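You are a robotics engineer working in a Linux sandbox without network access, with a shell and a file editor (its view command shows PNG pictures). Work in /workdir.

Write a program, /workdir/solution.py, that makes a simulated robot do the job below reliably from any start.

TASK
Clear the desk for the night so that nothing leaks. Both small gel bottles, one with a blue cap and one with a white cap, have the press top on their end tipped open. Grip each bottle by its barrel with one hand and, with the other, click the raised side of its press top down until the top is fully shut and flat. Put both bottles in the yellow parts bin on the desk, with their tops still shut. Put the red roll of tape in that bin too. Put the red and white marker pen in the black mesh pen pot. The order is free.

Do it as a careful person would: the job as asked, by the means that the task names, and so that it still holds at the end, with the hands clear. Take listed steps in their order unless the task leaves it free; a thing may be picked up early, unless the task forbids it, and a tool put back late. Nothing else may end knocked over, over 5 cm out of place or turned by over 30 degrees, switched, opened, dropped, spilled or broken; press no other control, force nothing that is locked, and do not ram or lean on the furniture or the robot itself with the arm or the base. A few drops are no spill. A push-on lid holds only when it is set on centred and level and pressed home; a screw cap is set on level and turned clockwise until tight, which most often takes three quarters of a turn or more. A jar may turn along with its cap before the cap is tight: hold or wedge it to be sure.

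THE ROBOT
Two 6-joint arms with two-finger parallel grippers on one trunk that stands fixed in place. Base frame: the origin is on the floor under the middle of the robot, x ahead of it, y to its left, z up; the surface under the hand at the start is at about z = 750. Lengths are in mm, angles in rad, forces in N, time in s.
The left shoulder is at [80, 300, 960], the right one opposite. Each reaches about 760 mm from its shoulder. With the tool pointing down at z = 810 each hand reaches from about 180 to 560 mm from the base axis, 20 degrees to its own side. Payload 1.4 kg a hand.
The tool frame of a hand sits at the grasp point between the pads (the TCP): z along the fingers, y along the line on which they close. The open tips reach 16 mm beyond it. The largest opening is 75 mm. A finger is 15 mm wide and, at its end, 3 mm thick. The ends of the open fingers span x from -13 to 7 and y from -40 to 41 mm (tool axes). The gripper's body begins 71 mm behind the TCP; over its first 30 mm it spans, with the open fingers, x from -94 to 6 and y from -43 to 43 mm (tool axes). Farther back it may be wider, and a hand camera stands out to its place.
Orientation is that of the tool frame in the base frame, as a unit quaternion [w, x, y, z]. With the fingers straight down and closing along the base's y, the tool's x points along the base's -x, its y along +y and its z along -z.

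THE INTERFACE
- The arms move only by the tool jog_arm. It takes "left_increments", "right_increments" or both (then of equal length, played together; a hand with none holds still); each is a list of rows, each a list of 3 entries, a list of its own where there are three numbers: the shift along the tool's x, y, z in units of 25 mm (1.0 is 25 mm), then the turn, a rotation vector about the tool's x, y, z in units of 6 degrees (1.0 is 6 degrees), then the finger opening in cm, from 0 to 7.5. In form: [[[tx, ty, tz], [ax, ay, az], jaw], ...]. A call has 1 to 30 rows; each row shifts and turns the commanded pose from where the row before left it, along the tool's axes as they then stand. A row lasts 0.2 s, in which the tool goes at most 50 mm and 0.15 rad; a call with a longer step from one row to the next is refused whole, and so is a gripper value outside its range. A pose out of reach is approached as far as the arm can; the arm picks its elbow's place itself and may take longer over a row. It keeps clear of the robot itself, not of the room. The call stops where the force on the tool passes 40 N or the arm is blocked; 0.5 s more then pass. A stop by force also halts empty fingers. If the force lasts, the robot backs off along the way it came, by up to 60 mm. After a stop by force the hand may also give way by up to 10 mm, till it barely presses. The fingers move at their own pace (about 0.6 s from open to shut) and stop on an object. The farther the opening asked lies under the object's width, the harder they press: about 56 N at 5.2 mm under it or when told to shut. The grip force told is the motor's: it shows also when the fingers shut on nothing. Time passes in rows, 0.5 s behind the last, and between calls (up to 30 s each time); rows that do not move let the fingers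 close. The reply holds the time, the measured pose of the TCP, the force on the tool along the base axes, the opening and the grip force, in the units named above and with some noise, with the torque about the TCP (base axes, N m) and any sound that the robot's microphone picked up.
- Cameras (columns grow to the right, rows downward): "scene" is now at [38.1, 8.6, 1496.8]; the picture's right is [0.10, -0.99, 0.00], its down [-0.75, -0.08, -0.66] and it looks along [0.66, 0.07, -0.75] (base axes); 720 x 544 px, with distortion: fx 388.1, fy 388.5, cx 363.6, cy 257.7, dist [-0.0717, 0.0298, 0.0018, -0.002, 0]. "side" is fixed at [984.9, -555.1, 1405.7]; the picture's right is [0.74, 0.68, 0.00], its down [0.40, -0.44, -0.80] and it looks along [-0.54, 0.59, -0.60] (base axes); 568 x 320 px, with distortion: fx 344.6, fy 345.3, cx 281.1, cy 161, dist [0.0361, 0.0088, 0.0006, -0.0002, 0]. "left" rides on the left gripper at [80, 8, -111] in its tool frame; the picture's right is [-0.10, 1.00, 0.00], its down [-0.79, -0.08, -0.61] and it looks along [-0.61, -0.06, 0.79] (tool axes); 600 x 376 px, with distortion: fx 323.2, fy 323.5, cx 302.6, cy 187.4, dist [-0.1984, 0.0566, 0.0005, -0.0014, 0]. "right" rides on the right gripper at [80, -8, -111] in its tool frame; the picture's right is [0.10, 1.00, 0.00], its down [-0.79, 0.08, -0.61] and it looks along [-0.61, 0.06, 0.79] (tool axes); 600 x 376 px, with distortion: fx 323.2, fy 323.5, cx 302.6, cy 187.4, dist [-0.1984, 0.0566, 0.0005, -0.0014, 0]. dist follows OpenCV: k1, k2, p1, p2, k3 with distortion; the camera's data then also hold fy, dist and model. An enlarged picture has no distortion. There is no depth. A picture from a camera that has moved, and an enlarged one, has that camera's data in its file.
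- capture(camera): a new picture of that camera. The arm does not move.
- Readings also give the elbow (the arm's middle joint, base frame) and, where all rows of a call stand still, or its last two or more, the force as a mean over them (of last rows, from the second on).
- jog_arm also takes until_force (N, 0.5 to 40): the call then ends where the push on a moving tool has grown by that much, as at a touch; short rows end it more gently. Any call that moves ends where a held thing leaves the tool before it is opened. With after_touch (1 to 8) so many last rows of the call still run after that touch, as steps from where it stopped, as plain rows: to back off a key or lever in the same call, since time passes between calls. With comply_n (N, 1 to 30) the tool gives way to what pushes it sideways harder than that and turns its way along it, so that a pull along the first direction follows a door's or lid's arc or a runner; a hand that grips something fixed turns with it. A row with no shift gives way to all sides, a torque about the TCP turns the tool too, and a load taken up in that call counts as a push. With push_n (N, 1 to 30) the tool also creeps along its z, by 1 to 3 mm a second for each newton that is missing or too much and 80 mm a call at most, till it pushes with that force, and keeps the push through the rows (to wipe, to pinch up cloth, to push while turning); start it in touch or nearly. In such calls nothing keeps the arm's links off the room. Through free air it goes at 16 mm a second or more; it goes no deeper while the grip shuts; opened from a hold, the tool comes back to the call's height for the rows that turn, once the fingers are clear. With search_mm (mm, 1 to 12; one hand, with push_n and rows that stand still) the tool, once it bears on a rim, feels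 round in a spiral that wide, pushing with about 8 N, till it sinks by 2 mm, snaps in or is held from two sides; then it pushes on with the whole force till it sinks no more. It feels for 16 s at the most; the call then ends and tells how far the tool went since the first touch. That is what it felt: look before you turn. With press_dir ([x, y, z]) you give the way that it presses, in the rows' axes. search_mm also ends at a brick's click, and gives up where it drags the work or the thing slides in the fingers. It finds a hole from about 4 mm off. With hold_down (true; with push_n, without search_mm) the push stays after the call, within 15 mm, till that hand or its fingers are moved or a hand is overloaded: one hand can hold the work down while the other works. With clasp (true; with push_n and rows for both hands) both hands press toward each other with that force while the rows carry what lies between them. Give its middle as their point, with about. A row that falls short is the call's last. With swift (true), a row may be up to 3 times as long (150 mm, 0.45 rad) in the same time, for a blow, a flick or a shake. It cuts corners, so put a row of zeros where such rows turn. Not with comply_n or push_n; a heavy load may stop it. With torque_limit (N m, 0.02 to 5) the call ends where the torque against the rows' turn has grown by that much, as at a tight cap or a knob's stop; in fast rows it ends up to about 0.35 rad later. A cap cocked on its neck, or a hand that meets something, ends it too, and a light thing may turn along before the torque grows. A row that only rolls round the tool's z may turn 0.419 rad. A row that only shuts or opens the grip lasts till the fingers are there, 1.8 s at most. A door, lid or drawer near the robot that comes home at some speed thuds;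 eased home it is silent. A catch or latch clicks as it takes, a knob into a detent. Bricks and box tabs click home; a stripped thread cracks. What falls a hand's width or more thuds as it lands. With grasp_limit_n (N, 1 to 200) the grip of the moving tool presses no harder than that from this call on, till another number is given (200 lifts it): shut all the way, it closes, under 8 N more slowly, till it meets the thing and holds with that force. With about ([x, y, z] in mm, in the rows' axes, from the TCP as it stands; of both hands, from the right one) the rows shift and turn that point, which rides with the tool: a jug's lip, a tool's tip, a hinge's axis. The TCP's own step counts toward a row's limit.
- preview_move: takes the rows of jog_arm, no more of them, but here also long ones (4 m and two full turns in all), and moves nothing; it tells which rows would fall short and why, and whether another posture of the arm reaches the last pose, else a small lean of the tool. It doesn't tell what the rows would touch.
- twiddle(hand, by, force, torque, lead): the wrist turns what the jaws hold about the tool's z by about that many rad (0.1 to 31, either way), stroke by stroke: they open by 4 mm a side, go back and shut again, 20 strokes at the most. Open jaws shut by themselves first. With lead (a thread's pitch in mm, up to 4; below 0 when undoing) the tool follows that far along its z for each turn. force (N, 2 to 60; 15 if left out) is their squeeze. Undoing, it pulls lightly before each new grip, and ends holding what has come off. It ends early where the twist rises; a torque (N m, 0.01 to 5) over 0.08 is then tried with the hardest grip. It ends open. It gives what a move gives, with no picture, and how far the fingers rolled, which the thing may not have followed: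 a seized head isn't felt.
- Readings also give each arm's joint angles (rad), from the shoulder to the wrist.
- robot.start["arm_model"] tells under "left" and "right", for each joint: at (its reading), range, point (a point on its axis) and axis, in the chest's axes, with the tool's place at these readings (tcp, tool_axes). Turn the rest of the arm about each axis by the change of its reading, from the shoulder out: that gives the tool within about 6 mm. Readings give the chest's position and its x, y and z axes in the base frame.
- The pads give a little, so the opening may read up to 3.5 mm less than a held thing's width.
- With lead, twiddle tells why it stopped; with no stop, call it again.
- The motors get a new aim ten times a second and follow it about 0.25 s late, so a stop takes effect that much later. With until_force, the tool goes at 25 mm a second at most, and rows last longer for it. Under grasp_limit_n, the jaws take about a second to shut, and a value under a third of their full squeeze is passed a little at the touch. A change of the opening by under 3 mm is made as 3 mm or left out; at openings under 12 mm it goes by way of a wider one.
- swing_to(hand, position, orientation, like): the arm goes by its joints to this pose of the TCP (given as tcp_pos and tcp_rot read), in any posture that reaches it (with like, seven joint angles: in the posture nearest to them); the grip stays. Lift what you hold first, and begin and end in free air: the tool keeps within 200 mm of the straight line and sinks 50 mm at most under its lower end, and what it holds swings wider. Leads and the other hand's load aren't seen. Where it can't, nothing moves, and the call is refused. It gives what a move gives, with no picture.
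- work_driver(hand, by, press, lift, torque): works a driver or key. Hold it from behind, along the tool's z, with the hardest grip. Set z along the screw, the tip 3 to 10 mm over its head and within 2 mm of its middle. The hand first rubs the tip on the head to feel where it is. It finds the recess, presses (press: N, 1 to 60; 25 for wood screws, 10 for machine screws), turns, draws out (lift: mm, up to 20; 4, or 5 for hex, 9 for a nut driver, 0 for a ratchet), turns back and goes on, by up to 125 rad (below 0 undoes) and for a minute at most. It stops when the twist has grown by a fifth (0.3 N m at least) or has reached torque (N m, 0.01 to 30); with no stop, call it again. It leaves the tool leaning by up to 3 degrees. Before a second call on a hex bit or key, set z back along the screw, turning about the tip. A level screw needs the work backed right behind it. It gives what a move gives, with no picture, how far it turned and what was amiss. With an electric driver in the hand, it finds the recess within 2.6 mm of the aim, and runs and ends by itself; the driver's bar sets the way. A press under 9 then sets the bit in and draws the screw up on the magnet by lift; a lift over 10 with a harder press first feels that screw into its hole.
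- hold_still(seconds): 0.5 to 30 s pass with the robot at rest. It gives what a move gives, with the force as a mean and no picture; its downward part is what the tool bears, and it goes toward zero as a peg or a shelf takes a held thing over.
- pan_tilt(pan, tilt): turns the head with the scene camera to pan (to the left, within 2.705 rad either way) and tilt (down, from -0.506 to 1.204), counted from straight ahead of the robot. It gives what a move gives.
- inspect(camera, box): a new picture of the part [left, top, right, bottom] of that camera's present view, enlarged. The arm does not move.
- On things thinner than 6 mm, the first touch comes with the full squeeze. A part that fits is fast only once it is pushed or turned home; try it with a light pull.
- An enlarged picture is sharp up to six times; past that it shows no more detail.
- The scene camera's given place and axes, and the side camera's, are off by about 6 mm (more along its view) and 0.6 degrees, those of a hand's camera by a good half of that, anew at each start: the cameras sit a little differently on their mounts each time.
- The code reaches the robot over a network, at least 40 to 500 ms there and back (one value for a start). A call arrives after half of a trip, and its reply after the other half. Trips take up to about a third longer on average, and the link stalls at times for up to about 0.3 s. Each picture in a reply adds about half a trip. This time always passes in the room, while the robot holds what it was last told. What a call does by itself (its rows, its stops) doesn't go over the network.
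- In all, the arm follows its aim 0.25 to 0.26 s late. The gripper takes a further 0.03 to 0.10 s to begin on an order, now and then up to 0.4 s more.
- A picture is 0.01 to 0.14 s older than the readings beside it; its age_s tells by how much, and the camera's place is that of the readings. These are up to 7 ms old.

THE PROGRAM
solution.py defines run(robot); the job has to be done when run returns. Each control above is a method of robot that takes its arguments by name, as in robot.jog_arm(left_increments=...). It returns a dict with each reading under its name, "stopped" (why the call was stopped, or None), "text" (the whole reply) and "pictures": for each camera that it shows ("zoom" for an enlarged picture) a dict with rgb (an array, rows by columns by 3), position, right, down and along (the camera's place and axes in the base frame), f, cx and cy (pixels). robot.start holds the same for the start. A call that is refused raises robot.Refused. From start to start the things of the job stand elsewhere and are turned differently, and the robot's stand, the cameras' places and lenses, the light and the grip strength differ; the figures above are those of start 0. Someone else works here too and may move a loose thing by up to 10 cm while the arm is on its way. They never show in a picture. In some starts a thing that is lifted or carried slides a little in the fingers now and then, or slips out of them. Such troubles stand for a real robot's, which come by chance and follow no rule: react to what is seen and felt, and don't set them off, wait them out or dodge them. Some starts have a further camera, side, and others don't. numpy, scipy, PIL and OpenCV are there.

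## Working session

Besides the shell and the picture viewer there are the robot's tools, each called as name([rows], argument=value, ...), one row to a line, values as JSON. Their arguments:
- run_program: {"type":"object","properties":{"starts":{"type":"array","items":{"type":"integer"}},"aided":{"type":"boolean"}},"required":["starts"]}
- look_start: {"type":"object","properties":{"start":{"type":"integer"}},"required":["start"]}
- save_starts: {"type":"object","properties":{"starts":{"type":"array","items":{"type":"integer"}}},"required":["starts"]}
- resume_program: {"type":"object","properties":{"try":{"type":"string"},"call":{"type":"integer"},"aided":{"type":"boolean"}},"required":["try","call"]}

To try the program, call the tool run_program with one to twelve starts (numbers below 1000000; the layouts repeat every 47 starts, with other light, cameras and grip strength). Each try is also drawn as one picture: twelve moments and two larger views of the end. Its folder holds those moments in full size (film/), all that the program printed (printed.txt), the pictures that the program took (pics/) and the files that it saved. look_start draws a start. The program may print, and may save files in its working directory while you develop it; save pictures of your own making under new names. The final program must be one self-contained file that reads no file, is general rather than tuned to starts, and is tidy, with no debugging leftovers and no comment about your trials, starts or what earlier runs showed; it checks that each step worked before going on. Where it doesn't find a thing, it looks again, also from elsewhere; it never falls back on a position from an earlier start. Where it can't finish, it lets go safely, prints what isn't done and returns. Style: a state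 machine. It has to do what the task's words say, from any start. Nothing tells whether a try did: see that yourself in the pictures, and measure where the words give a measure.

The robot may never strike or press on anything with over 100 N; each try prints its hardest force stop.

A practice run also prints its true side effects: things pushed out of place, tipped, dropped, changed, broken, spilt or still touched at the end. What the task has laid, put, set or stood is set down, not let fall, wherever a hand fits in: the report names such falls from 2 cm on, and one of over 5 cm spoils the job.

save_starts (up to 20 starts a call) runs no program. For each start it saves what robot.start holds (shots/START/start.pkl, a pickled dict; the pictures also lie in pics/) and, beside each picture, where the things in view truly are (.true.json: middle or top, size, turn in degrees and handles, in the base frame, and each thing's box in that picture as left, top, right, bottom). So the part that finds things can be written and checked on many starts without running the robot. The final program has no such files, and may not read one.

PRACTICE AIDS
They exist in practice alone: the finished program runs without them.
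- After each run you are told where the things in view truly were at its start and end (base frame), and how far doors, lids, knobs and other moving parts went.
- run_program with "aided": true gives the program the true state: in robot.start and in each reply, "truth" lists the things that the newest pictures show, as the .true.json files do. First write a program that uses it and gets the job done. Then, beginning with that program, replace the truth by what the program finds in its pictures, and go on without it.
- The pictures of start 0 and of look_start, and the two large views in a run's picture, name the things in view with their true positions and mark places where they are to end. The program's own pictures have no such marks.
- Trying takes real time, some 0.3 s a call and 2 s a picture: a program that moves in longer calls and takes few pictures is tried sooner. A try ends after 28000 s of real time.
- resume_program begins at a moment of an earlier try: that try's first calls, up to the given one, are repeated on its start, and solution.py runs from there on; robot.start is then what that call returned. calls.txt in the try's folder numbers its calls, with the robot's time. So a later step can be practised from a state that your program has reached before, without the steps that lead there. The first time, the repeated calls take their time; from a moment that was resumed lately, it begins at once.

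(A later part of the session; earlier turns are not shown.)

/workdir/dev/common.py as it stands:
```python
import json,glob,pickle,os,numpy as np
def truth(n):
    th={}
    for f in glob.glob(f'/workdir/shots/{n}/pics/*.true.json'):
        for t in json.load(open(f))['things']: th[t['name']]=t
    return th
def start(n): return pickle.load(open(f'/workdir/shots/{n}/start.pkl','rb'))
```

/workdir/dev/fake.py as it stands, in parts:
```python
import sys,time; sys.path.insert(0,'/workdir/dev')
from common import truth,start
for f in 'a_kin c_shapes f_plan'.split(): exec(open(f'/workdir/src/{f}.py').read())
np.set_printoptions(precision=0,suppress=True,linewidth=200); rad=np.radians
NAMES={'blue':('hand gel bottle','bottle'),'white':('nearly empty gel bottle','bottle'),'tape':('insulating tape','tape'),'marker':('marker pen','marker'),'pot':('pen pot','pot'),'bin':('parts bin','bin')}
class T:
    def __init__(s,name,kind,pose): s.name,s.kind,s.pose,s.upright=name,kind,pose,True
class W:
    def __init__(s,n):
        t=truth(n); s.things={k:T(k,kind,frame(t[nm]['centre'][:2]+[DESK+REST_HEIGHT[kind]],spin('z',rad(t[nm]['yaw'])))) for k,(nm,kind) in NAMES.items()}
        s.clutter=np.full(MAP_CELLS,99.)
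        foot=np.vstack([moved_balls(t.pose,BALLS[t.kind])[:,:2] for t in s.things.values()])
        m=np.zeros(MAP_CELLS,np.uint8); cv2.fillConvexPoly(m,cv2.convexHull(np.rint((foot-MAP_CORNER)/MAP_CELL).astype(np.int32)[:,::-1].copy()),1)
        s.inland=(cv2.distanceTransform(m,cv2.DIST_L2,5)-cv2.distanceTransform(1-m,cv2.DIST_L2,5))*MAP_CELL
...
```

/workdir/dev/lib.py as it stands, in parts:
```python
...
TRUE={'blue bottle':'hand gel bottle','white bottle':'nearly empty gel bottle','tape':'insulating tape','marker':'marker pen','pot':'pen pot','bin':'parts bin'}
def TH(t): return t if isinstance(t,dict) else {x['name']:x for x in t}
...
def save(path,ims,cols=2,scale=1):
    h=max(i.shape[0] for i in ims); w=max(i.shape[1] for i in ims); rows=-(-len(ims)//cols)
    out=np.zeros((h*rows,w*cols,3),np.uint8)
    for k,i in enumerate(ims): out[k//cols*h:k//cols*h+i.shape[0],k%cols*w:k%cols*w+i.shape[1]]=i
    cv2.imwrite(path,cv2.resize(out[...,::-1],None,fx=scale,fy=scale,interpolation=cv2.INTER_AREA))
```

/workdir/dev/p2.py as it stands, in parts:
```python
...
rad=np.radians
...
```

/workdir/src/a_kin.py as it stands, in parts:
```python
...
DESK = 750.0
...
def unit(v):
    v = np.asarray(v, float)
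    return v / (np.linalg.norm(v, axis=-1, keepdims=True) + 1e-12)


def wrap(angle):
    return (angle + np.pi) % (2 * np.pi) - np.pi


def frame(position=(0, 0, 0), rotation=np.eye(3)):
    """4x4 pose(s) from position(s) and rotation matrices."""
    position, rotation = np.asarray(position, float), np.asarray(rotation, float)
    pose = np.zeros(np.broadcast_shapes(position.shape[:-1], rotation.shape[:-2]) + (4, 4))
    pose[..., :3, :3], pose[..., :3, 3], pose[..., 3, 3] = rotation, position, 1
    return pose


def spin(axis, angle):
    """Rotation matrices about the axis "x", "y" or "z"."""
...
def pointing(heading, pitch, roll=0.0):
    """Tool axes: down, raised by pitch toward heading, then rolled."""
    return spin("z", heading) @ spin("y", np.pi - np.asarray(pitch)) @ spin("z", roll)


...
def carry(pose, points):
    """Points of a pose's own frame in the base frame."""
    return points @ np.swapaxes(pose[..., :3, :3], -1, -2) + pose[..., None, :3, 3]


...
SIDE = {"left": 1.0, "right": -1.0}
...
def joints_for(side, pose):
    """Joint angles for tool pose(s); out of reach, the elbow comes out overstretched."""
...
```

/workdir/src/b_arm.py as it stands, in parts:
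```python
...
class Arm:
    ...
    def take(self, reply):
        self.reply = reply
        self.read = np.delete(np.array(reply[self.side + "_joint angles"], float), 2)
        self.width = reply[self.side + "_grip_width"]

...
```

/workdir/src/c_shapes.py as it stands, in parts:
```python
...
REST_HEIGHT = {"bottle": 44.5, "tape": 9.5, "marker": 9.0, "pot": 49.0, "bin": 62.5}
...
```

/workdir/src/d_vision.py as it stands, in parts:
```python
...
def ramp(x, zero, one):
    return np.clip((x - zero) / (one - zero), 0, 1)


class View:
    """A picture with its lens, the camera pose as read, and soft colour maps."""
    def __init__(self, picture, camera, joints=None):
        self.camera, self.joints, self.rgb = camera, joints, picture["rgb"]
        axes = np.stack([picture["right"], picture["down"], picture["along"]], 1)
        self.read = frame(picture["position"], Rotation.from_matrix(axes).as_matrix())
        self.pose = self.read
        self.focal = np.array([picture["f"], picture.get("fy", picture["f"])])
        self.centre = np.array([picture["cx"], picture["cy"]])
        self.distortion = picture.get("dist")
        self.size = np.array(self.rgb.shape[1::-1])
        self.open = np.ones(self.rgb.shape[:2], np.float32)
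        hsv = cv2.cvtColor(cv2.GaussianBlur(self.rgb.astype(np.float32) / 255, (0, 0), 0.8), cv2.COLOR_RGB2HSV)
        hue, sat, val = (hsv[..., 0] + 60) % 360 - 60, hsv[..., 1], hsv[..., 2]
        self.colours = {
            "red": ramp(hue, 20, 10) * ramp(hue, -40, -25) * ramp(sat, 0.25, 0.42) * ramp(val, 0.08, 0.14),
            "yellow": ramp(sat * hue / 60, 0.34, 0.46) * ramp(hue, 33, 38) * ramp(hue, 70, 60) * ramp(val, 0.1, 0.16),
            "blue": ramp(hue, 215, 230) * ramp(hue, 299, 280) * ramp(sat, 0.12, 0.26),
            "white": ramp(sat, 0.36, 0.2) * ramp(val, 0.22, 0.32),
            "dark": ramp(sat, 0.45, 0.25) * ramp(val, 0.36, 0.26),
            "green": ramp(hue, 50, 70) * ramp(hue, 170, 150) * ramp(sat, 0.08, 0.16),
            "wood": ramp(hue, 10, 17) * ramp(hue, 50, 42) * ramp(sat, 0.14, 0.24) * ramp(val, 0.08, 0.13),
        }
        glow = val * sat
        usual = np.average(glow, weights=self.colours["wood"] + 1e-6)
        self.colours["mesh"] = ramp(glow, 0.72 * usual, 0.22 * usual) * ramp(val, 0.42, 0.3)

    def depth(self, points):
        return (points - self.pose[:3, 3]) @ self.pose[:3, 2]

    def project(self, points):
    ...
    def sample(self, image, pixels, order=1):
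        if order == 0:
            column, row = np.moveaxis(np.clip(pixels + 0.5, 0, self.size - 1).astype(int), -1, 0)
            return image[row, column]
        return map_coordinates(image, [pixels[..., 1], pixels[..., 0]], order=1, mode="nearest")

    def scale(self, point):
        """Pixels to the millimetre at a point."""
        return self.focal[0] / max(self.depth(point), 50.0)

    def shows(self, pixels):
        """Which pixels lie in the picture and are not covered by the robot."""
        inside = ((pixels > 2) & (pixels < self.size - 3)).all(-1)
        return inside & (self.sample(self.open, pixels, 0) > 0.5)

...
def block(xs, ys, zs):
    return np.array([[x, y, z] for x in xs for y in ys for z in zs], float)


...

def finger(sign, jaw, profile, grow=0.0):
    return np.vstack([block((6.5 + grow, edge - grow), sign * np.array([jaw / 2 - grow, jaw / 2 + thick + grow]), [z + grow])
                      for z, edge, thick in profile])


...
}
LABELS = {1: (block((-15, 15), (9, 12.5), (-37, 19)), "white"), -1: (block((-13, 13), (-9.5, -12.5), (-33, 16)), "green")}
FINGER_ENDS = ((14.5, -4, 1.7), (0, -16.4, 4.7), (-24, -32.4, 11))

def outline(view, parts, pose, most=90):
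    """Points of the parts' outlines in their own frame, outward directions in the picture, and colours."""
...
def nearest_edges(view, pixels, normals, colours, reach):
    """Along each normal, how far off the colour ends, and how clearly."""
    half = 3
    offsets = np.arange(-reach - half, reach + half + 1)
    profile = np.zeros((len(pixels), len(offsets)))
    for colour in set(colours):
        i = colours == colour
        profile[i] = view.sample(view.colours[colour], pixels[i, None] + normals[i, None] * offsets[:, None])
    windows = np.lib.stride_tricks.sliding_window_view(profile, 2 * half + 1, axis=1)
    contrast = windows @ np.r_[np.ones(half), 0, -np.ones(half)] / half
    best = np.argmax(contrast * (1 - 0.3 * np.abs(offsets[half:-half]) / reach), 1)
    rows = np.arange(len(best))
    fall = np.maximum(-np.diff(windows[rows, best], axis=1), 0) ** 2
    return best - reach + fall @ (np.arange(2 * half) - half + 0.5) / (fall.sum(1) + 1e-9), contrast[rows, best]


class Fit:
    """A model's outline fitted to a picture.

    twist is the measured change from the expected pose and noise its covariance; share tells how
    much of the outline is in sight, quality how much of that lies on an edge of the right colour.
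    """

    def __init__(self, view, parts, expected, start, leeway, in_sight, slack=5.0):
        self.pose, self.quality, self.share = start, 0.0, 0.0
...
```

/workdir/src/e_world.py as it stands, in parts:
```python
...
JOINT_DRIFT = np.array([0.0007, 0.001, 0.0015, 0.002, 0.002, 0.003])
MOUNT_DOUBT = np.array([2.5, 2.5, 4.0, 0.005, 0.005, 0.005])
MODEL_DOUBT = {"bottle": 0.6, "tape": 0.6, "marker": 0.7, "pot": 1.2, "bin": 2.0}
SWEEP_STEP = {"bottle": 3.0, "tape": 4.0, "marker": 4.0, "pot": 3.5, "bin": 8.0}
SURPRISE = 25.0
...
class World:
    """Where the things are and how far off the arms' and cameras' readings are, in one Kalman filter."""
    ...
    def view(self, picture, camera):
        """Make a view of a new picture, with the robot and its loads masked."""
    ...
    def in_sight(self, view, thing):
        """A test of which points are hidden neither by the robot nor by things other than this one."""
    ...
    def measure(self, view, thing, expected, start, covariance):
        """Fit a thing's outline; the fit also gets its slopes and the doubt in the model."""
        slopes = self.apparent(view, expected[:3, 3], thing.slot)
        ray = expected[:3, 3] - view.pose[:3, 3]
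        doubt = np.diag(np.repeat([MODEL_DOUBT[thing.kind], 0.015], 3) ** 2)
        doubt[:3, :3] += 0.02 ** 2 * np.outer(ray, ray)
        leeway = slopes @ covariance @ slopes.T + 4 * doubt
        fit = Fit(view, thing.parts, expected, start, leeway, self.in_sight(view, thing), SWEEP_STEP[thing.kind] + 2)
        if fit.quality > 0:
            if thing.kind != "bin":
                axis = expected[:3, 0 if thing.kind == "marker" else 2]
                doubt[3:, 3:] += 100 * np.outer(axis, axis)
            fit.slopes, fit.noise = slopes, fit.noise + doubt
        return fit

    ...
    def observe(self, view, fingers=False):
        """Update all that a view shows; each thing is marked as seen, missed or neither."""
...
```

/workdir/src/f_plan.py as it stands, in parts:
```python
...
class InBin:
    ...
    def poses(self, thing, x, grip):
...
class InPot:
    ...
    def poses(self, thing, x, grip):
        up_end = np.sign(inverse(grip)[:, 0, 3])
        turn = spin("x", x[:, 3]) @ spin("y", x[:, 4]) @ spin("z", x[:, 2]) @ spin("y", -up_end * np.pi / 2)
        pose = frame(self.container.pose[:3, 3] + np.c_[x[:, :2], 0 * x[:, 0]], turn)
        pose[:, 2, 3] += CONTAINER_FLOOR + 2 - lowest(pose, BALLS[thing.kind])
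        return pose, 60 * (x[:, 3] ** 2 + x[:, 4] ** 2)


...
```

```bash
cd /workdir; export OMP_NUM_THREADS=1; python3 - <<'EOF'
s=open('/workdir/src/e_world.py').read()
s=s.replace('''        doubt[:3, :3] += 0.02 ** 2 * np.outer(ray, ray)
''','''        doubt[:3, :3] += (0.015 + 2.5 / WIDTH[thing.kind] / view.scale(expected[:3, 3])) ** 2 * np.outer(ray, ray)
''').replace('''SWEEP_STEP = ''','''WIDTH = {"bottle": 23.0, "tape": 62.0, "marker": 60.0, "pot": 80.0, "bin": 160.0}
SWEEP_STEP = ''').replace("@ slopes.T + 4 * doubt","@ slopes.T + 2 * doubt")
open('/workdir/src/e_world.py','w').write(s)
EOF
cat > dev/w5.py <<'EOF'
# calibrate with things pinned at truth; keep views with their camera poses
exec(open('/workdir/dev/lib.py').read())
from common import start
class R: pass
out=[]
for n in (3,12,43):
    d=pickle.load(open(f'/workdir/runs/008_start{n}/data.pkl','rb')); r=R(); r.start=start(n); w=World(r); tr=dict(TH(d['truth']))
    park={s:joints_for(s,frame([380,400*SIDE[s],1060],pointing(rad(15)*SIDE[s],rad(35)))) for s in SIDE}
    for rep in range(2):
      tr=dict(TH(d['truth']))
      for h in [dict(hand='scene',pic=p,truth=t) for _,p,t in d['scene'][1:]]+d['hand']:
        tr.update(TH(h['truth'] or {})); s=h['hand']
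        for k,t in w.things.items(): t.pose=frame(tr[TRUE[k]]['centre'][:2]+[DESK+REST_HEIGHT[t.kind]],spin('z',rad(tr[TRUE[k]]['yaw'])))
        w.covariance[30:]=0; w.covariance[:,30:]=0; w.covariance[30:,30:]=np.diag([.3,.3,.005]*6)**2
        for k,a in w.arms.items(): a.read=park[k]
        if s!='scene': w.arms[s].take(h['read'])
        P={k:t.pose.copy() for k,t in w.things.items()}
        v=w.view(h['pic'],s); w.observe(v,s!='scene')
        if rep: out.append((n,s,h['pic'],v.pose,(v.open>.5),P))
    np.set_printoptions(precision=3); print(n); print(w.errors.reshape(5,6))
pickle.dump(out,open('/workdir/dev/posed.pkl','wb'))
EOF
python3 dev/w5.py
cat > dev/w6.py <<'EOF'
exec(open('/workdir/dev/lib.py').read())
name=sys.argv[1]; col=sys.argv[2]; ims=[]
for n,s,p,pose,op,P in pickle.load(open('/workdir/dev/posed.pkl','rb')):
    v=View(p,s); v.pose=pose; v.open=op.astype(np.float32); c=carry(P[name],OUTLINES[name][0][0]).mean(0) if 'bottle' in name else P[name][:3,3]; u=v.project(c)
    if v.depth(c)<50 or not v.shows(u[None])[0]: continue
    r=(28 if 'bottle' in name else 80)*v.scale(c); M=np.array([[70/r,0,70-u[0]*70/r],[0,70/r,70-u[1]*70/r]])
    a=cv2.warpAffine((np.clip(v.rgb/170,0,1)**.8*255).astype(np.uint8),M,(140,140)); b=cv2.warpAffine((v.colours[col][...,None]*np.ones(3)*255).astype(np.uint8),M,(140,140))
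    sp,_,_=outline(v,OUTLINES[name],P[name],40)
    for x,y in v.project(carry(P[name],sp))@M[:,:2].T+M[:,2]: cv2.circle(b,(int(x+.5),int(y+.5)),1,(255,0,0),-1)
    ims+=[a,b]
print(len(ims)//2); k=max(1,round(len(ims)/48)); ims=[x for i in range(0,len(ims),2*k) for x in ims[i:i+2]][:48]
save('/workdir/view/w2.png',ims,12)
EOF
python3 dev/w6.py 'blue bottle' blue
```

```text
3
[[-0.006  0.042 -0.069  0.078  0.043  0.029]
 [-0.555 -1.9    1.78  -0.009 -0.001 -0.001]
 [-0.004 -0.003  0.012  0.002  0.002  0.006]
 [ 2.666 -1.572  0.41  -0.005  0.005  0.001]
 [ 2.445 -9.354 -4.531 -0.019 -0.004  0.002]]
12
[[-0.001  0.011 -0.015  0.017  0.012  0.078]
 [-1.341  0.34   5.544 -0.008 -0.002  0.001]
 [-0.013 -0.002  0.006  0.    -0.032 -0.027]
 [-2.716  1.225  4.748 -0.01  -0.009 -0.005]
 [ 1.296 -5.708 -5.753 -0.018  0.001  0.007]]
43
[[-0.003  0.004 -0.009  0.009  0.007 -0.015]
 [-0.984 -1.03  -0.225 -0.009  0.002 -0.001]
 [-0.006 -0.034  0.031 -0.005 -0.038  0.119]
 [-1.456  1.268  0.866 -0.003 -0.004 -0.002]
 [-1.197 -6.776 -1.289 -0.007  0.001  0.   ]]
33
```

View /workdir/view/w2.png

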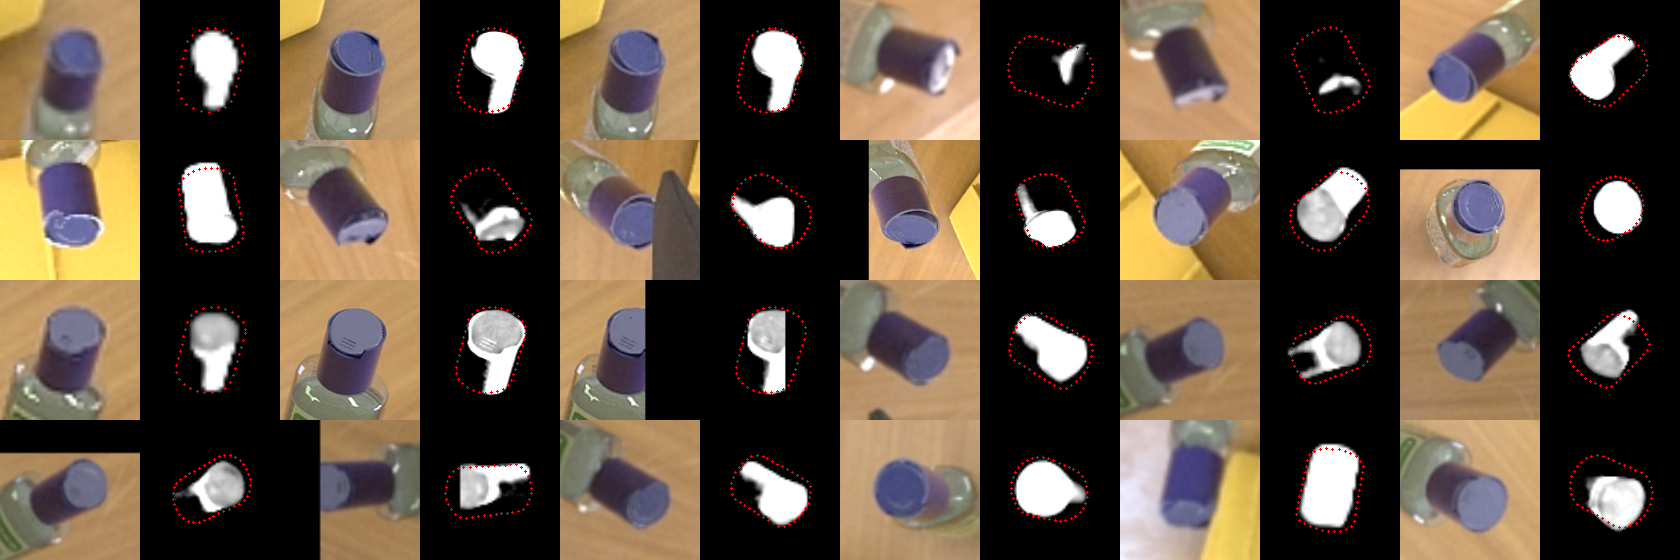

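```bash
cd /workdir; export OMP_NUM_THREADS=1; python3 - <<'EOF'
s=open('/workdir/src/d_vision.py').read()
old=s[s.index("    rows = np.arange(len(best))"):s.index("class Fit:")]
new='''    around = (best - reach)[:, None] + np.arange(-2.5, 3)
    spots = pixels[:, None] + normals[:, None] * around[..., None]
    change = sum(np.diff(view.sample(channel, spots), axis=1) ** 2 for channel in view.channels) ** 2 * [0.5, 1, 1, 1, 0.5]
    return best - reach + change @ np.arange(-2, 3) / (change.sum(1) + 1e-12), contrast[np.arange(len(best)), best]


'''
s=s.replace(old,new)
old=s[s.index("        hsv = cv2.cvtColor("):s.index("        hue, sat, val")]
s=s.replace(old,'''        smooth = cv2.GaussianBlur(self.rgb.astype(np.float32) / 255, (0, 0), 0.8)
        red, green, blue = self.channels = cv2.split(smooth + 0.004)
        hsv = cv2.cvtColor(smooth, cv2.COLOR_RGB2HSV)
''')
s=s.replace('''ramp(hue, 215, 230) * ramp(hue, 299, 280) * ramp(sat, 0.12, 0.26),''','''ramp(blue / green, 0.92, 1.2) * ramp(red / blue, 1.7, 1.3),''')
open('/workdir/src/d_vision.py','w').write(s)
s=open('/workdir/src/e_world.py').read()
s=s.replace("0.005, 0.005, 0.005])","0.008, 0.006, 0.006])")
open('/workdir/src/e_world.py','w').write(s)
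s=open('/workdir/dev/w5.py').read()
s=s.replace("pickle.dump(out","""from common import truth
for n in range(50):
    r=R(); r.start=start(n); w=World(r); tr=truth(n)
    for s in ('scene','left','right'):
      for rep in range(2):
        for k,t in w.things.items(): t.pose=frame(tr[TRUE[k]]['centre'][:2]+[DESK+REST_HEIGHT[t.kind]],spin('z',rad(tr[TRUE[k]]['yaw'])))
        w.covariance[30:]=0; w.covariance[:,30:]=0; w.covariance[30:,30:]=np.diag([.3,.3,.005]*6)**2
        P={k:t.pose.copy() for k,t in w.things.items()}
        v=w.view(r.start['pictures'][s],s); f,used=w.observe(v,s!='scene')
      if len([k for k in used if k!='fingers']): out.append((100+n,s,r.start['pictures'][s],v.pose,(v.open>.5),P))
print(len(out))
pickle.dump(out""")
open('/workdir/dev/w5.py','w').write(s)
EOF
python3 dev/w5.py
cat > dev/w7.py <<'EOF'
exec(open('/workdir/dev/lib.py').read())
from common import start
class R: pass
r=R(); r.start=start(0); w=World(r); S={}
for n,s,p,pose,op,P in pickle.load(open('/workdir/dev/posed.pkl','rb')):
    v=View(p,s); v.pose=pose; v.open=op.astype(np.float32)
    for k,t in w.things.items(): t.pose=P[k]
    for k,t in w.things.items():
        c=t.pose[:3,3]; ray=c-pose[:3,3]
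        if v.depth(c)<50: continue
        f=Fit(v,t.parts,t.pose,t.pose,np.diag([3,3,3,.01,.01,.01])**2+.05**2*np.outer(np.r_[ray,0,0,0],np.r_[ray,0,0,0]),w.in_sight(v,t),5)
        if f.share<.7: continue
        d=f.pose[:3,3]-c; a=d@unit(ray); sc=v.scale(c)
        S.setdefault((k,'hand' if s!='scene' else 'zoom' if sc>.5 else 'scene'),[]).append((f.quality,100*a/np.linalg.norm(ray),np.linalg.norm(d-a*unit(ray)),n))
np.set_printoptions(precision=2)
for k in sorted(S):
    a=np.array(S[k]); g=a[a[:,0]>.4]; print(k,len(a),'q pct',np.percentile(a[:,0],[0,10,25,50]),'depth%% %.1f+-%.1f'%(np.median(g[:,1]),g[:,1].std()),'lat %.1f'%np.median(g[:,2]),a[a[:,0]<.5,3].astype(int))
EOF
python3 dev/w7.py
```

```text
3
[[-0.016  0.042 -0.053  0.062  0.033  0.019]
 [-0.888 -1.053 -0.7   -0.014  0.001 -0.003]
 [-0.     0.007  0.002  0.002  0.01   0.005]
 [ 1.945  0.267 -1.812 -0.003  0.01   0.004]
 [ 1.435 -9.543 -3.553 -0.019 -0.003 -0.   ]]
12
[[ 0.001  0.009 -0.011  0.014  0.014  0.081]
 [-1.094  2.305  3.802 -0.002 -0.003 -0.002]
 [-0.011 -0.004  0.01  -0.005 -0.027 -0.025]
 [-3.04   2.095  3.682 -0.009 -0.007 -0.005]
 [-0.16  -6.329 -5.974 -0.018  0.002  0.006]]
43
[[-0.003  0.008 -0.007  0.006  0.006 -0.016]
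 [-1.086  0.389 -2.27  -0.008  0.003 -0.004]
 [-0.008 -0.034  0.041 -0.017 -0.035  0.115]
 [-1.405  1.283 -0.252 -0.008 -0.005 -0.003]
 [ 0.123 -5.981 -0.137 -0.005  0.    -0.001]]
224
('bin', 'hand') 2 q pct [0.73 0.75 0.77 0.81] depth% -0.5+-0.3 lat 2.5 []
('bin', 'scene') 49 q pct [0.82 0.86 0.89 0.92] depth% 0.2+-0.5 lat 1.1 []
('bin', 'zoom') 5 q pct [0.83 0.85 0.89 0.89] depth% -0.1+-0.4 lat 0.9 []
('blue bottle', 'hand') 32 q pct [0.32 0.82 0.88 0.93] depth% 1.3+-3.7 lat 0.6 [12 12]
('blue bottle', 'scene') 47 q pct [0.95 1.   1.   1.  ] depth% 4.3+-1.8 lat 0.6 []
('blue bottle', 'zoom') 8 q pct [0.84 0.91 0.94 0.98] depth% 0.3+-1.6 lat 0.8 []
('marker', 'hand') 50 q pct [0.   0.72 0.77 0.83] depth% -0.3+-1.3 lat 0.5 [123]
('marker', 'scene') 50 q pct [0.79 0.82 0.84 0.87] depth% 2.1+-1.3 lat 0.9 []
('marker', 'zoom') 9 q pct [0.76 0.78 0.83 0.84] depth% -0.6+-1.1 lat 0.7 []
('pot', 'hand') 28 q pct [0.34 0.58 0.83 0.87] depth% -1.6+-2.2 lat 0.8 [12]
('pot', 'scene') 23 q pct [0.44 0.53 0.58 0.63] depth% -1.0+-0.8 lat 0.9 [124 134]
('pot', 'zoom') 10 q pct [0.65 0.67 0.74 0.79] depth% -0.9+-0.7 lat 0.8 []
('tape', 'hand') 32 q pct [0.7  0.86 0.92 0.94] depth% -0.2+-1.2 lat 0.3 []
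('tape', 'scene') 43 q pct [0.82 0.94 0.96 1.  ] depth% 0.9+-1.0 lat 0.4 []
('tape', 'zoom') 12 q pct [0.84 0.86 0.88 0.92] depth% -0.0+-0.8 lat 0.3 []
('white bottle', 'hand') 37 q pct [0.29 0.62 0.74 0.78] depth% -0.4+-2.4 lat 0.6 [12]
('white bottle', 'scene') 45 q pct [0.59 0.82 0.86 0.91] depth% 1.4+-2.8 lat 1.0 []
('white bottle', 'zoom') 17 q pct [0.73 0.75 0.77 0.83] depth% -1.0+-1.1 lat 0.5 []
```

```bash
cd /workdir; export OMP_NUM_THREADS=1; cat > dev/w8.py <<'EOF'
exec(open('/workdir/dev/lib.py').read())
from common import start
class R: pass
r=R(); r.start=start(0); w=World(r); D=[]
ang=np.radians(np.arange(0,360,5)); 
for n,s,p,pose,op,P in pickle.load(open('/workdir/dev/posed.pkl','rb')):
    v=View(p,s); v.pose=pose; v.open=op.astype(np.float32)
    for k,t in w.things.items(): t.pose=P[k]
    wood=np.array([np.average(c,weights=v.colours['wood']+1e-6) for c in v.channels])
    for k in ('blue bottle','white bottle'):
        t=w.things[k]; c=t.pose[:3,3]; ray=pose[:3,3]-c
        if v.depth(c)<50 or v.scale(c)<.8: continue
        f=Fit(v,t.parts,t.pose,t.pose,np.diag([1.5,1.5,.5,.005,.005,.005])**2,w.in_sight(v,t),4)
        if f.quality<.5: continue
        pts=np.array([[19*np.cos(a),12.5*np.sin(a),z] for z in np.arange(30,-45,-2.) for a in ang]); nr=unit(pts*[1/19**2,1/12.5**2,0])
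        W_=carry(f.pose,pts); px=v.project(W_); face=(nr@f.pose[:3,:3].T*unit(pose[:3,3]-W_)).sum(1); ok=w.in_sight(v,t)(W_,px)&(face>.12)
        if ok.mean()<.15: continue
        rgb=np.stack([v.sample(ch,px) for ch in v.channels],-1)
        D.append((n,s,k,np.degrees(np.arcsin(unit(ray)[2])),v.scale(c),(rgb/wood[0]).reshape(-1,72,3),ok.reshape(-1,72),wood,face.reshape(-1,72)))
pickle.dump(D,open('/workdir/dev/lab.pkl','wb')); print(len(D))
ims=[]
for k in ('blue bottle','white bottle'):
    E=sorted([d for d in D if d[2]==k],key=lambda d:d[3]); E=[E[int(i)] for i in np.linspace(0,len(E)-1,28)]
    for n,s,k,el,sc,rgb,ok,wood,face in E:
        im=cv2.resize((np.clip(rgb*ok[...,None]/1.4,0,1)*255).astype(np.uint8),None,fx=3,fy=3); cv2.putText(im,'%d %s %.0f'%(n,s[0],el),(2,12),0,.4,(255,255,0)); im[:,-1]=90; im[-1]=90; ims.append(im)
save('/workdir/view/w2.png',ims,7)
EOF
python3 dev/w8.py
```

```text
103
```

View /workdir/view/w2.png

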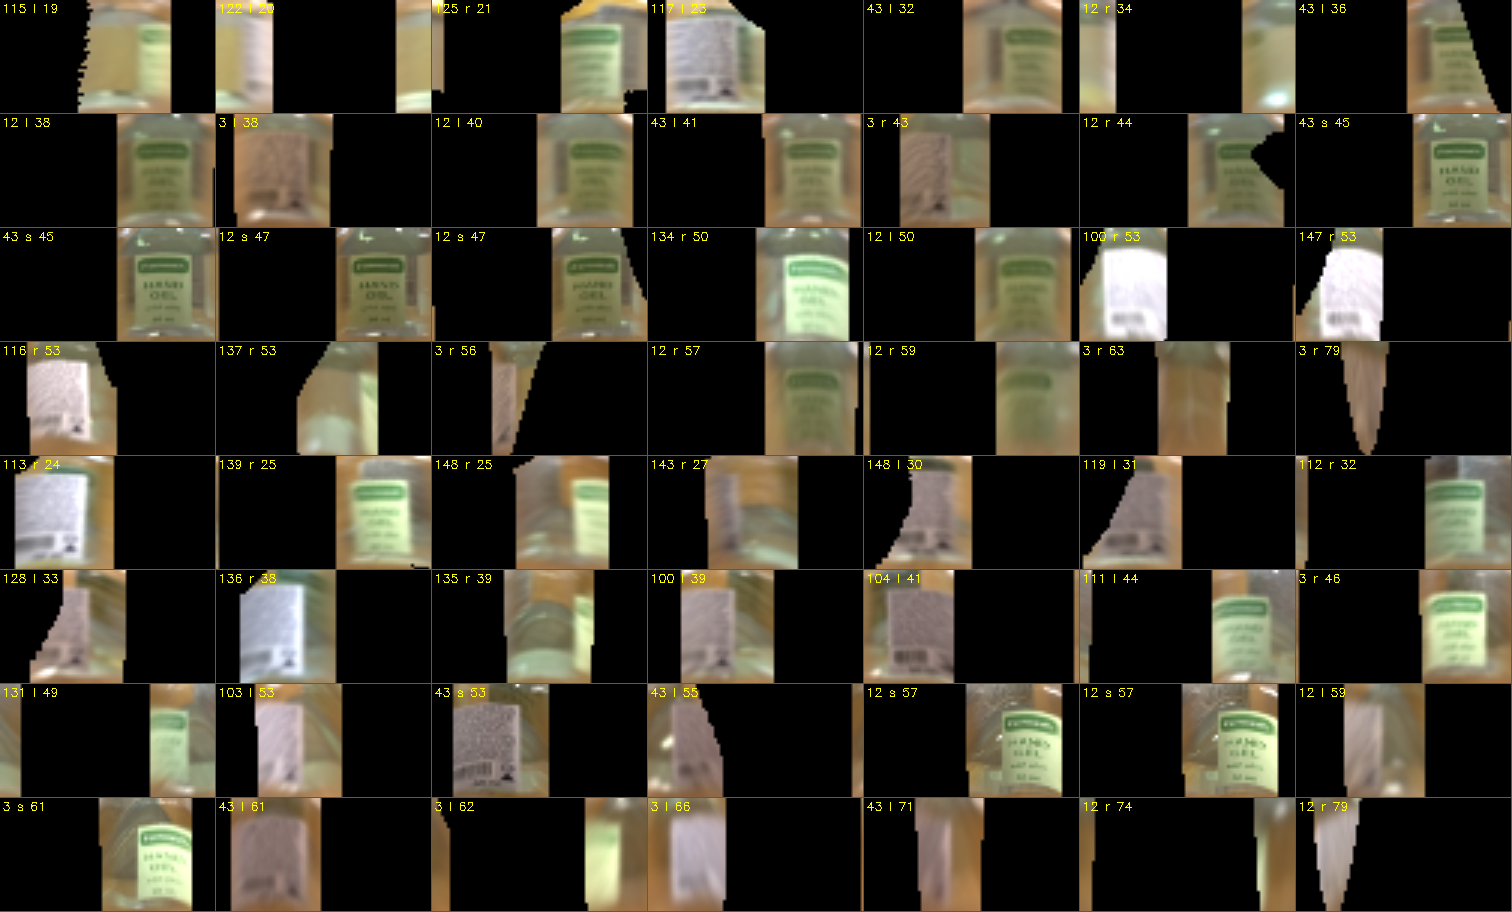

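```bash
cd /workdir; export OMP_NUM_THREADS=1; cat > dev/w9.py <<'EOF'
exec(open('/workdir/dev/lib.py').read())
D=pickle.load(open('/workdir/dev/lab.pkl','rb')); A=np.arange(0,360,5)[None]; Z=np.arange(30,-45,-2.)[:,None]; zz=(Z<12)&(Z>-28)
M={'front':(abs(A-270)<=40)&zz,'back':(abs(A-90)<=45)&zz,'bare':((abs(A-180)<=28)|(A<=28)|(A>=332))&zz}
np.set_printoptions(precision=2)
import matplotlib; matplotlib.use('Agg'); import matplotlib.pyplot as plt
fig,ax=plt.subplots(1,2,figsize=(13,6))
for j,norm in enumerate((0,1)):
  for c,m in M.items():
    F=[]
    for n,s,k,el,sc,rgb,ok,wood,face in D:
        mm=m&ok&(face>.3)
        if mm.sum()<30: continue
        x=np.log(rgb[mm]/(wood if norm else 1)); f=np.c_[x[:,1]-x[:,0],x[:,2]-x[:,1]]; F.append(f.mean(0))
        ax[j].plot(*f[::max(len(f)//12,1)].T,'.',ms=2,c={'front':'g','back':'r','bare':'b'}[c]); ax[j].plot(*f.mean(0),'o' if k[0]=='b' else '^',c={'front':'g','back':'r','bare':'b'}[c])
    print(norm,c,len(F),np.mean(F,0),np.std(F,0))
plt.tight_layout(); plt.savefig('/workdir/view/w2.png',dpi=80)
EOF
python3 dev/w9.py
```

```text
Traceback (most recent call last):
  File "/workdir/dev/w9.py", line 5, in <module>
    import matplotlib; matplotlib.use('Agg'); import matplotlib.pyplot as plt
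    ^^^^^^^^^^^^^^^^^
ModuleNotFoundError: No module named 'matplotlib'
```

View /workdir/view/w2.png

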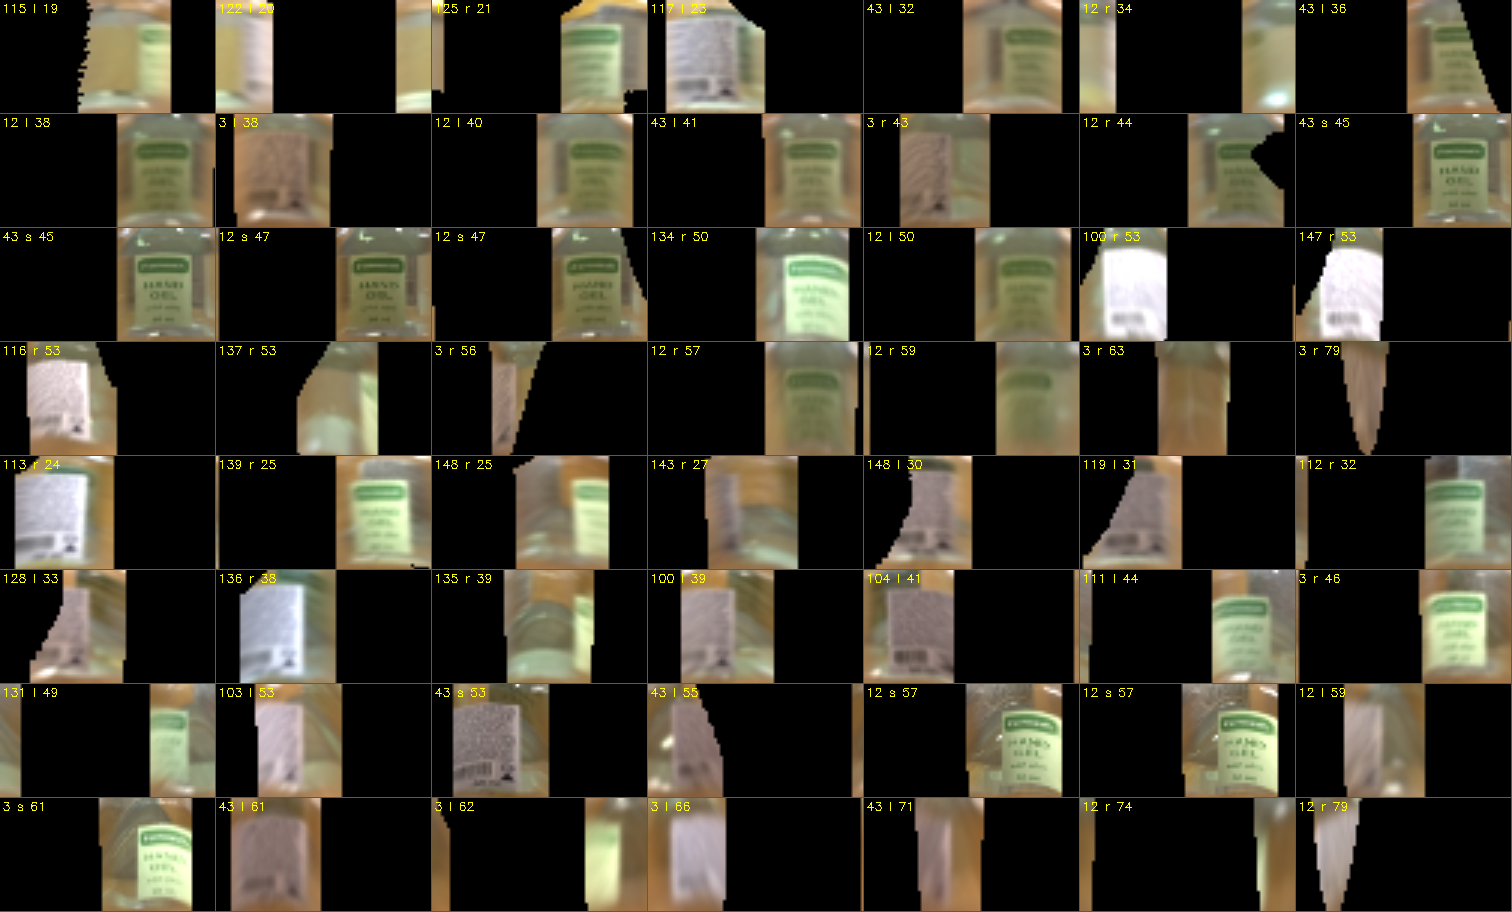

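```bash
cd /workdir; export OMP_NUM_THREADS=1; cat > dev/w9.py <<'EOF'
exec(open('/workdir/dev/lib.py').read())
D=pickle.load(open('/workdir/dev/lab.pkl','rb')); A=np.arange(0,360,5)[None]; Z=np.arange(30,-45,-2.)[:,None]; zz=(Z<12)&(Z>-28)
M={'front':(abs(A-270)<=40)&zz,'back':(abs(A-90)<=45)&zz,'bare':((abs(A-180)<=28)|(A<=28)|(A>=332))&zz}
np.set_printoptions(precision=2)
for j,norm in enumerate((0,1)):
  for c,m in M.items():
    F=[];G=[]
    for n,s,k,el,sc,rgb,ok,wood,face in D:
        mm=m&ok&(face>.3)
        if mm.sum()<30: continue
        x=np.log(rgb[mm]/(wood if norm else 1)); f=np.c_[x[:,1]-x[:,0],x[:,2]-x[:,1]]; F.append(f.mean(0)); G.append(f[::len(f)//20])
    G=np.vstack(G); a=G@[1,-.45]; print(norm,c,len(F),np.mean(F,0),np.std(F,0),'px sd',G.std(0),'corr %.2f'%np.corrcoef(G.T)[0,1],'g-.45b',np.percentile(a,[5,25,50,75,95]),'b',np.percentile(G[:,1],[5,25,50,75,95]))
print(np.mean([np.diff(np.log(d[7])) for d in D],0),np.std([np.diff(np.log(d[7])) for d in D],0))
EOF
python3 dev/w9.py
```

```text
0 front 50 [ 0.08 -0.34] [0.06 0.08] px sd [0.09 0.1 ] corr -0.06 g-.45b [0.1  0.17 0.2  0.27 0.43] b [-0.51 -0.4  -0.32 -0.26 -0.22]
0 back 39 [-0.11 -0.04] [0.06 0.07] px sd [0.06 0.08] corr 0.70 g-.45b [-0.16 -0.12 -0.09 -0.07 -0.03] b [-0.18 -0.07 -0.03 -0.01  0.06]
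0 bare 84 [-0.11 -0.3 ] [0.07 0.07] px sd [0.08 0.1 ] corr 0.68 g-.45b [-0.08 -0.03  0.03  0.07  0.12] b [-0.49 -0.36 -0.28 -0.22 -0.16]
1 front 50 [0.35 0.06] [0.06 0.1 ] px sd [0.09 0.11] corr 0.03 g-.45b [0.18 0.24 0.29 0.35 0.53] b [-0.12 -0.01  0.08  0.15  0.26]
1 back 39 [0.16 0.38] [0.04 0.07] px sd [0.04 0.08] corr 0.61 g-.45b [-0.07 -0.03 -0.01  0.01  0.04] b [0.25 0.34 0.38 0.44 0.5 ]
1 bare 84 [0.16 0.12] [0.05 0.08] px sd [0.08 0.11] corr 0.57 g-.45b [0.   0.06 0.11 0.15 0.2 ] b [-0.08  0.06  0.13  0.19  0.27]
[-0.27 -0.42] [0.03 0.08]
```

```bash
cd /workdir; export OMP_NUM_THREADS=1; python3 - <<'EOF'
s=open('/workdir/src/d_vision.py').read()
old=s[s.index('        self.colours = {'):s.index('    def depth(')]
new='''        wood = ramp(hue, 10, 17) * ramp(hue, 50, 42) * ramp(sat, 0.14, 0.24) * ramp(val, 0.08, 0.13)
        wood_red, wood_green, wood_blue = (np.average(channel, weights=wood + 1e-6) for channel in self.channels)
        greener, bluer = np.log(green / red * wood_red / wood_green), np.log(blue / green * wood_green / wood_blue)
        self.colours = {
            "wood": wood,
            "red": ramp(hue, 20, 10) * ramp(hue, -40, -25) * ramp(sat, 0.25, 0.42) * ramp(val, 0.08, 0.14),
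            "yellow": ramp(sat * hue / 60, 0.34, 0.46) * ramp(hue, 33, 38) * ramp(hue, 70, 60) * ramp(val, 0.1, 0.16),
            "blue": ramp(blue / green, 0.92, 1.2) * ramp(red / blue, 1.7, 1.3),
            "white": ramp(sat, 0.36, 0.2) * ramp(val, 0.22, 0.32),
            "dark": ramp(sat, 0.45, 0.25) * ramp(val, 0.36, 0.26),
            "mesh": ramp(val * sat / (wood_red - wood_blue + 1e-3), 0.72, 0.22) * ramp(val, 0.42, 0.3),
            "front label": ramp(greener - 0.45 * bluer, 0.14, 0.26),
            "back label": ramp(bluer - greener, 0.03, 0.17) * ramp(greener, -0.05, 0.05),
        }

'''
s=s.replace(old,new)
old=s[s.index('LABELS = '):s.index('FINGER_ENDS =')]
s=s.replace(old,'''LABELS = {"front label": label(-1, 46, -32, 15), "back label": label(1, 54, -35, 18)}
''')
s=s.replace('''def finger(''','''def label(side, half_angle, low, high):
    """Points of a label on the oval barrel, and their outward normals."""
    _, angle, z = block([0], np.radians(np.linspace(-half_angle, half_angle, 13)), np.linspace(low, high, 8)).T
    points = np.c_[19 * np.sin(angle), 12.5 * side * np.cos(angle), z]
    return points, unit(points / [19 ** 2, 12.5 ** 2, np.inf])


def finger(''')
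s+='''

def label_votes(view, poses, in_sight):
    """How well the two labels show where each pose of a bottle would put them."""
    votes = np.zeros(len(poses))
    for colour, (points, normals) in LABELS.items():
        points = carry(poses, points)
        facing = (normals @ np.swapaxes(poses[:, :3, :3], 1, 2) * unit(view.pose[:3, 3] - points)).sum(-1)
        pixels = view.project(points)
        seen = in_sight(points.reshape(-1, 3), pixels.reshape(-1, 2)).reshape(facing.shape)
        votes += (np.maximum(facing, 0) * seen * (2 * view.sample(view.colours[colour], pixels) - 1)).mean(1)
    return votes * ramp(view.scale(poses[0, :3, 3]), 0.3, 1.2)
'''
open('/workdir/src/d_vision.py','w').write(s)
EOF
cat > dev/w10.py <<'EOF'
exec(open('/workdir/dev/lib.py').read())
from common import start
class R: pass
r=R(); r.start=start(0); w=World(r); O=[]
for n,s,p,pose,op,P in pickle.load(open('/workdir/dev/posed.pkl','rb')):
    v=View(p,s); v.pose=pose; v.open=op.astype(np.float32)
    for k,t in w.things.items(): t.pose=P[k]
    for k in ('blue bottle','white bottle'):
        t=w.things[k]; c=t.pose[:3,3]; ray=pose[:3,3]-c
        if v.depth(c)<50 or v.scale(c)<.5: continue
        f=Fit(v,t.parts,t.pose,t.pose,np.diag([1.5,1.5,.5,.005,.005,.005])**2,w.in_sight(v,t),4)
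        if f.quality<.5: continue
        vt=label_votes(v,f.pose@frame(rotation=spin('z',YAWS)),w.in_sight(v,t)); i=vt.argmax(); far=np.abs(wrap(YAWS-YAWS[i]))>1
        O.append((vt[i]-vt[far].max(),np.degrees(wrap(YAWS[i])),vt[i],np.degrees(np.arcsin(unit(ray)[2])),n,k[0]+s[0]))
O.sort()
for lo,hi in ((0,.03),(.03,.06),(.06,.1),(.1,.2),(.2,.3),(.3,2)): print(lo,hi,[int(round(o[1])) for o in O if lo<=o[0]<hi])
EOF
python3 dev/w10.py
```

```text
0 0.03 [0, 0, 0, 10, -30, -150, 130, 20, -50, 0, 30, 110, 110, 0, 10, -10, 50, -10, -40, -10, 0, -10, -20, -20, 0, -20]
0.03 0.06 [-10, -10, 90, 10, 0, 0, 10, 0, -10, 10, -10, -30, -10, 0]
0.06 0.1 [0, 0, 0, 0, 20, 0, 10, -20, 10, 20, 0, -10, 0, 30, -10, 10, 0, 10, 0, 0, 10]
0.1 0.2 [-10, -20, -60, -10, 10, 0, 0, -10, 10, 0, -40, 0, -10, 10, 0, 0, 10, -20, -20, 0, 10, 0, 10, 0, 0, 0, 0, 10, 10, 0, 10, 0, -10, -20, -10, 0, 0, 10, 0, 0, 10, 0, 0, -10, 0, -10, 10, -10, -10, -10, 0, 10]
0.2 0.3 [-10, 10, -10, -10, 10, 0, -10, 0, -10, 0, -10, 0, 10, 0, 0, -10, -10, 10, -10, 10, -10, 0, -10, 0, -10]
0.3 2 [10]
```

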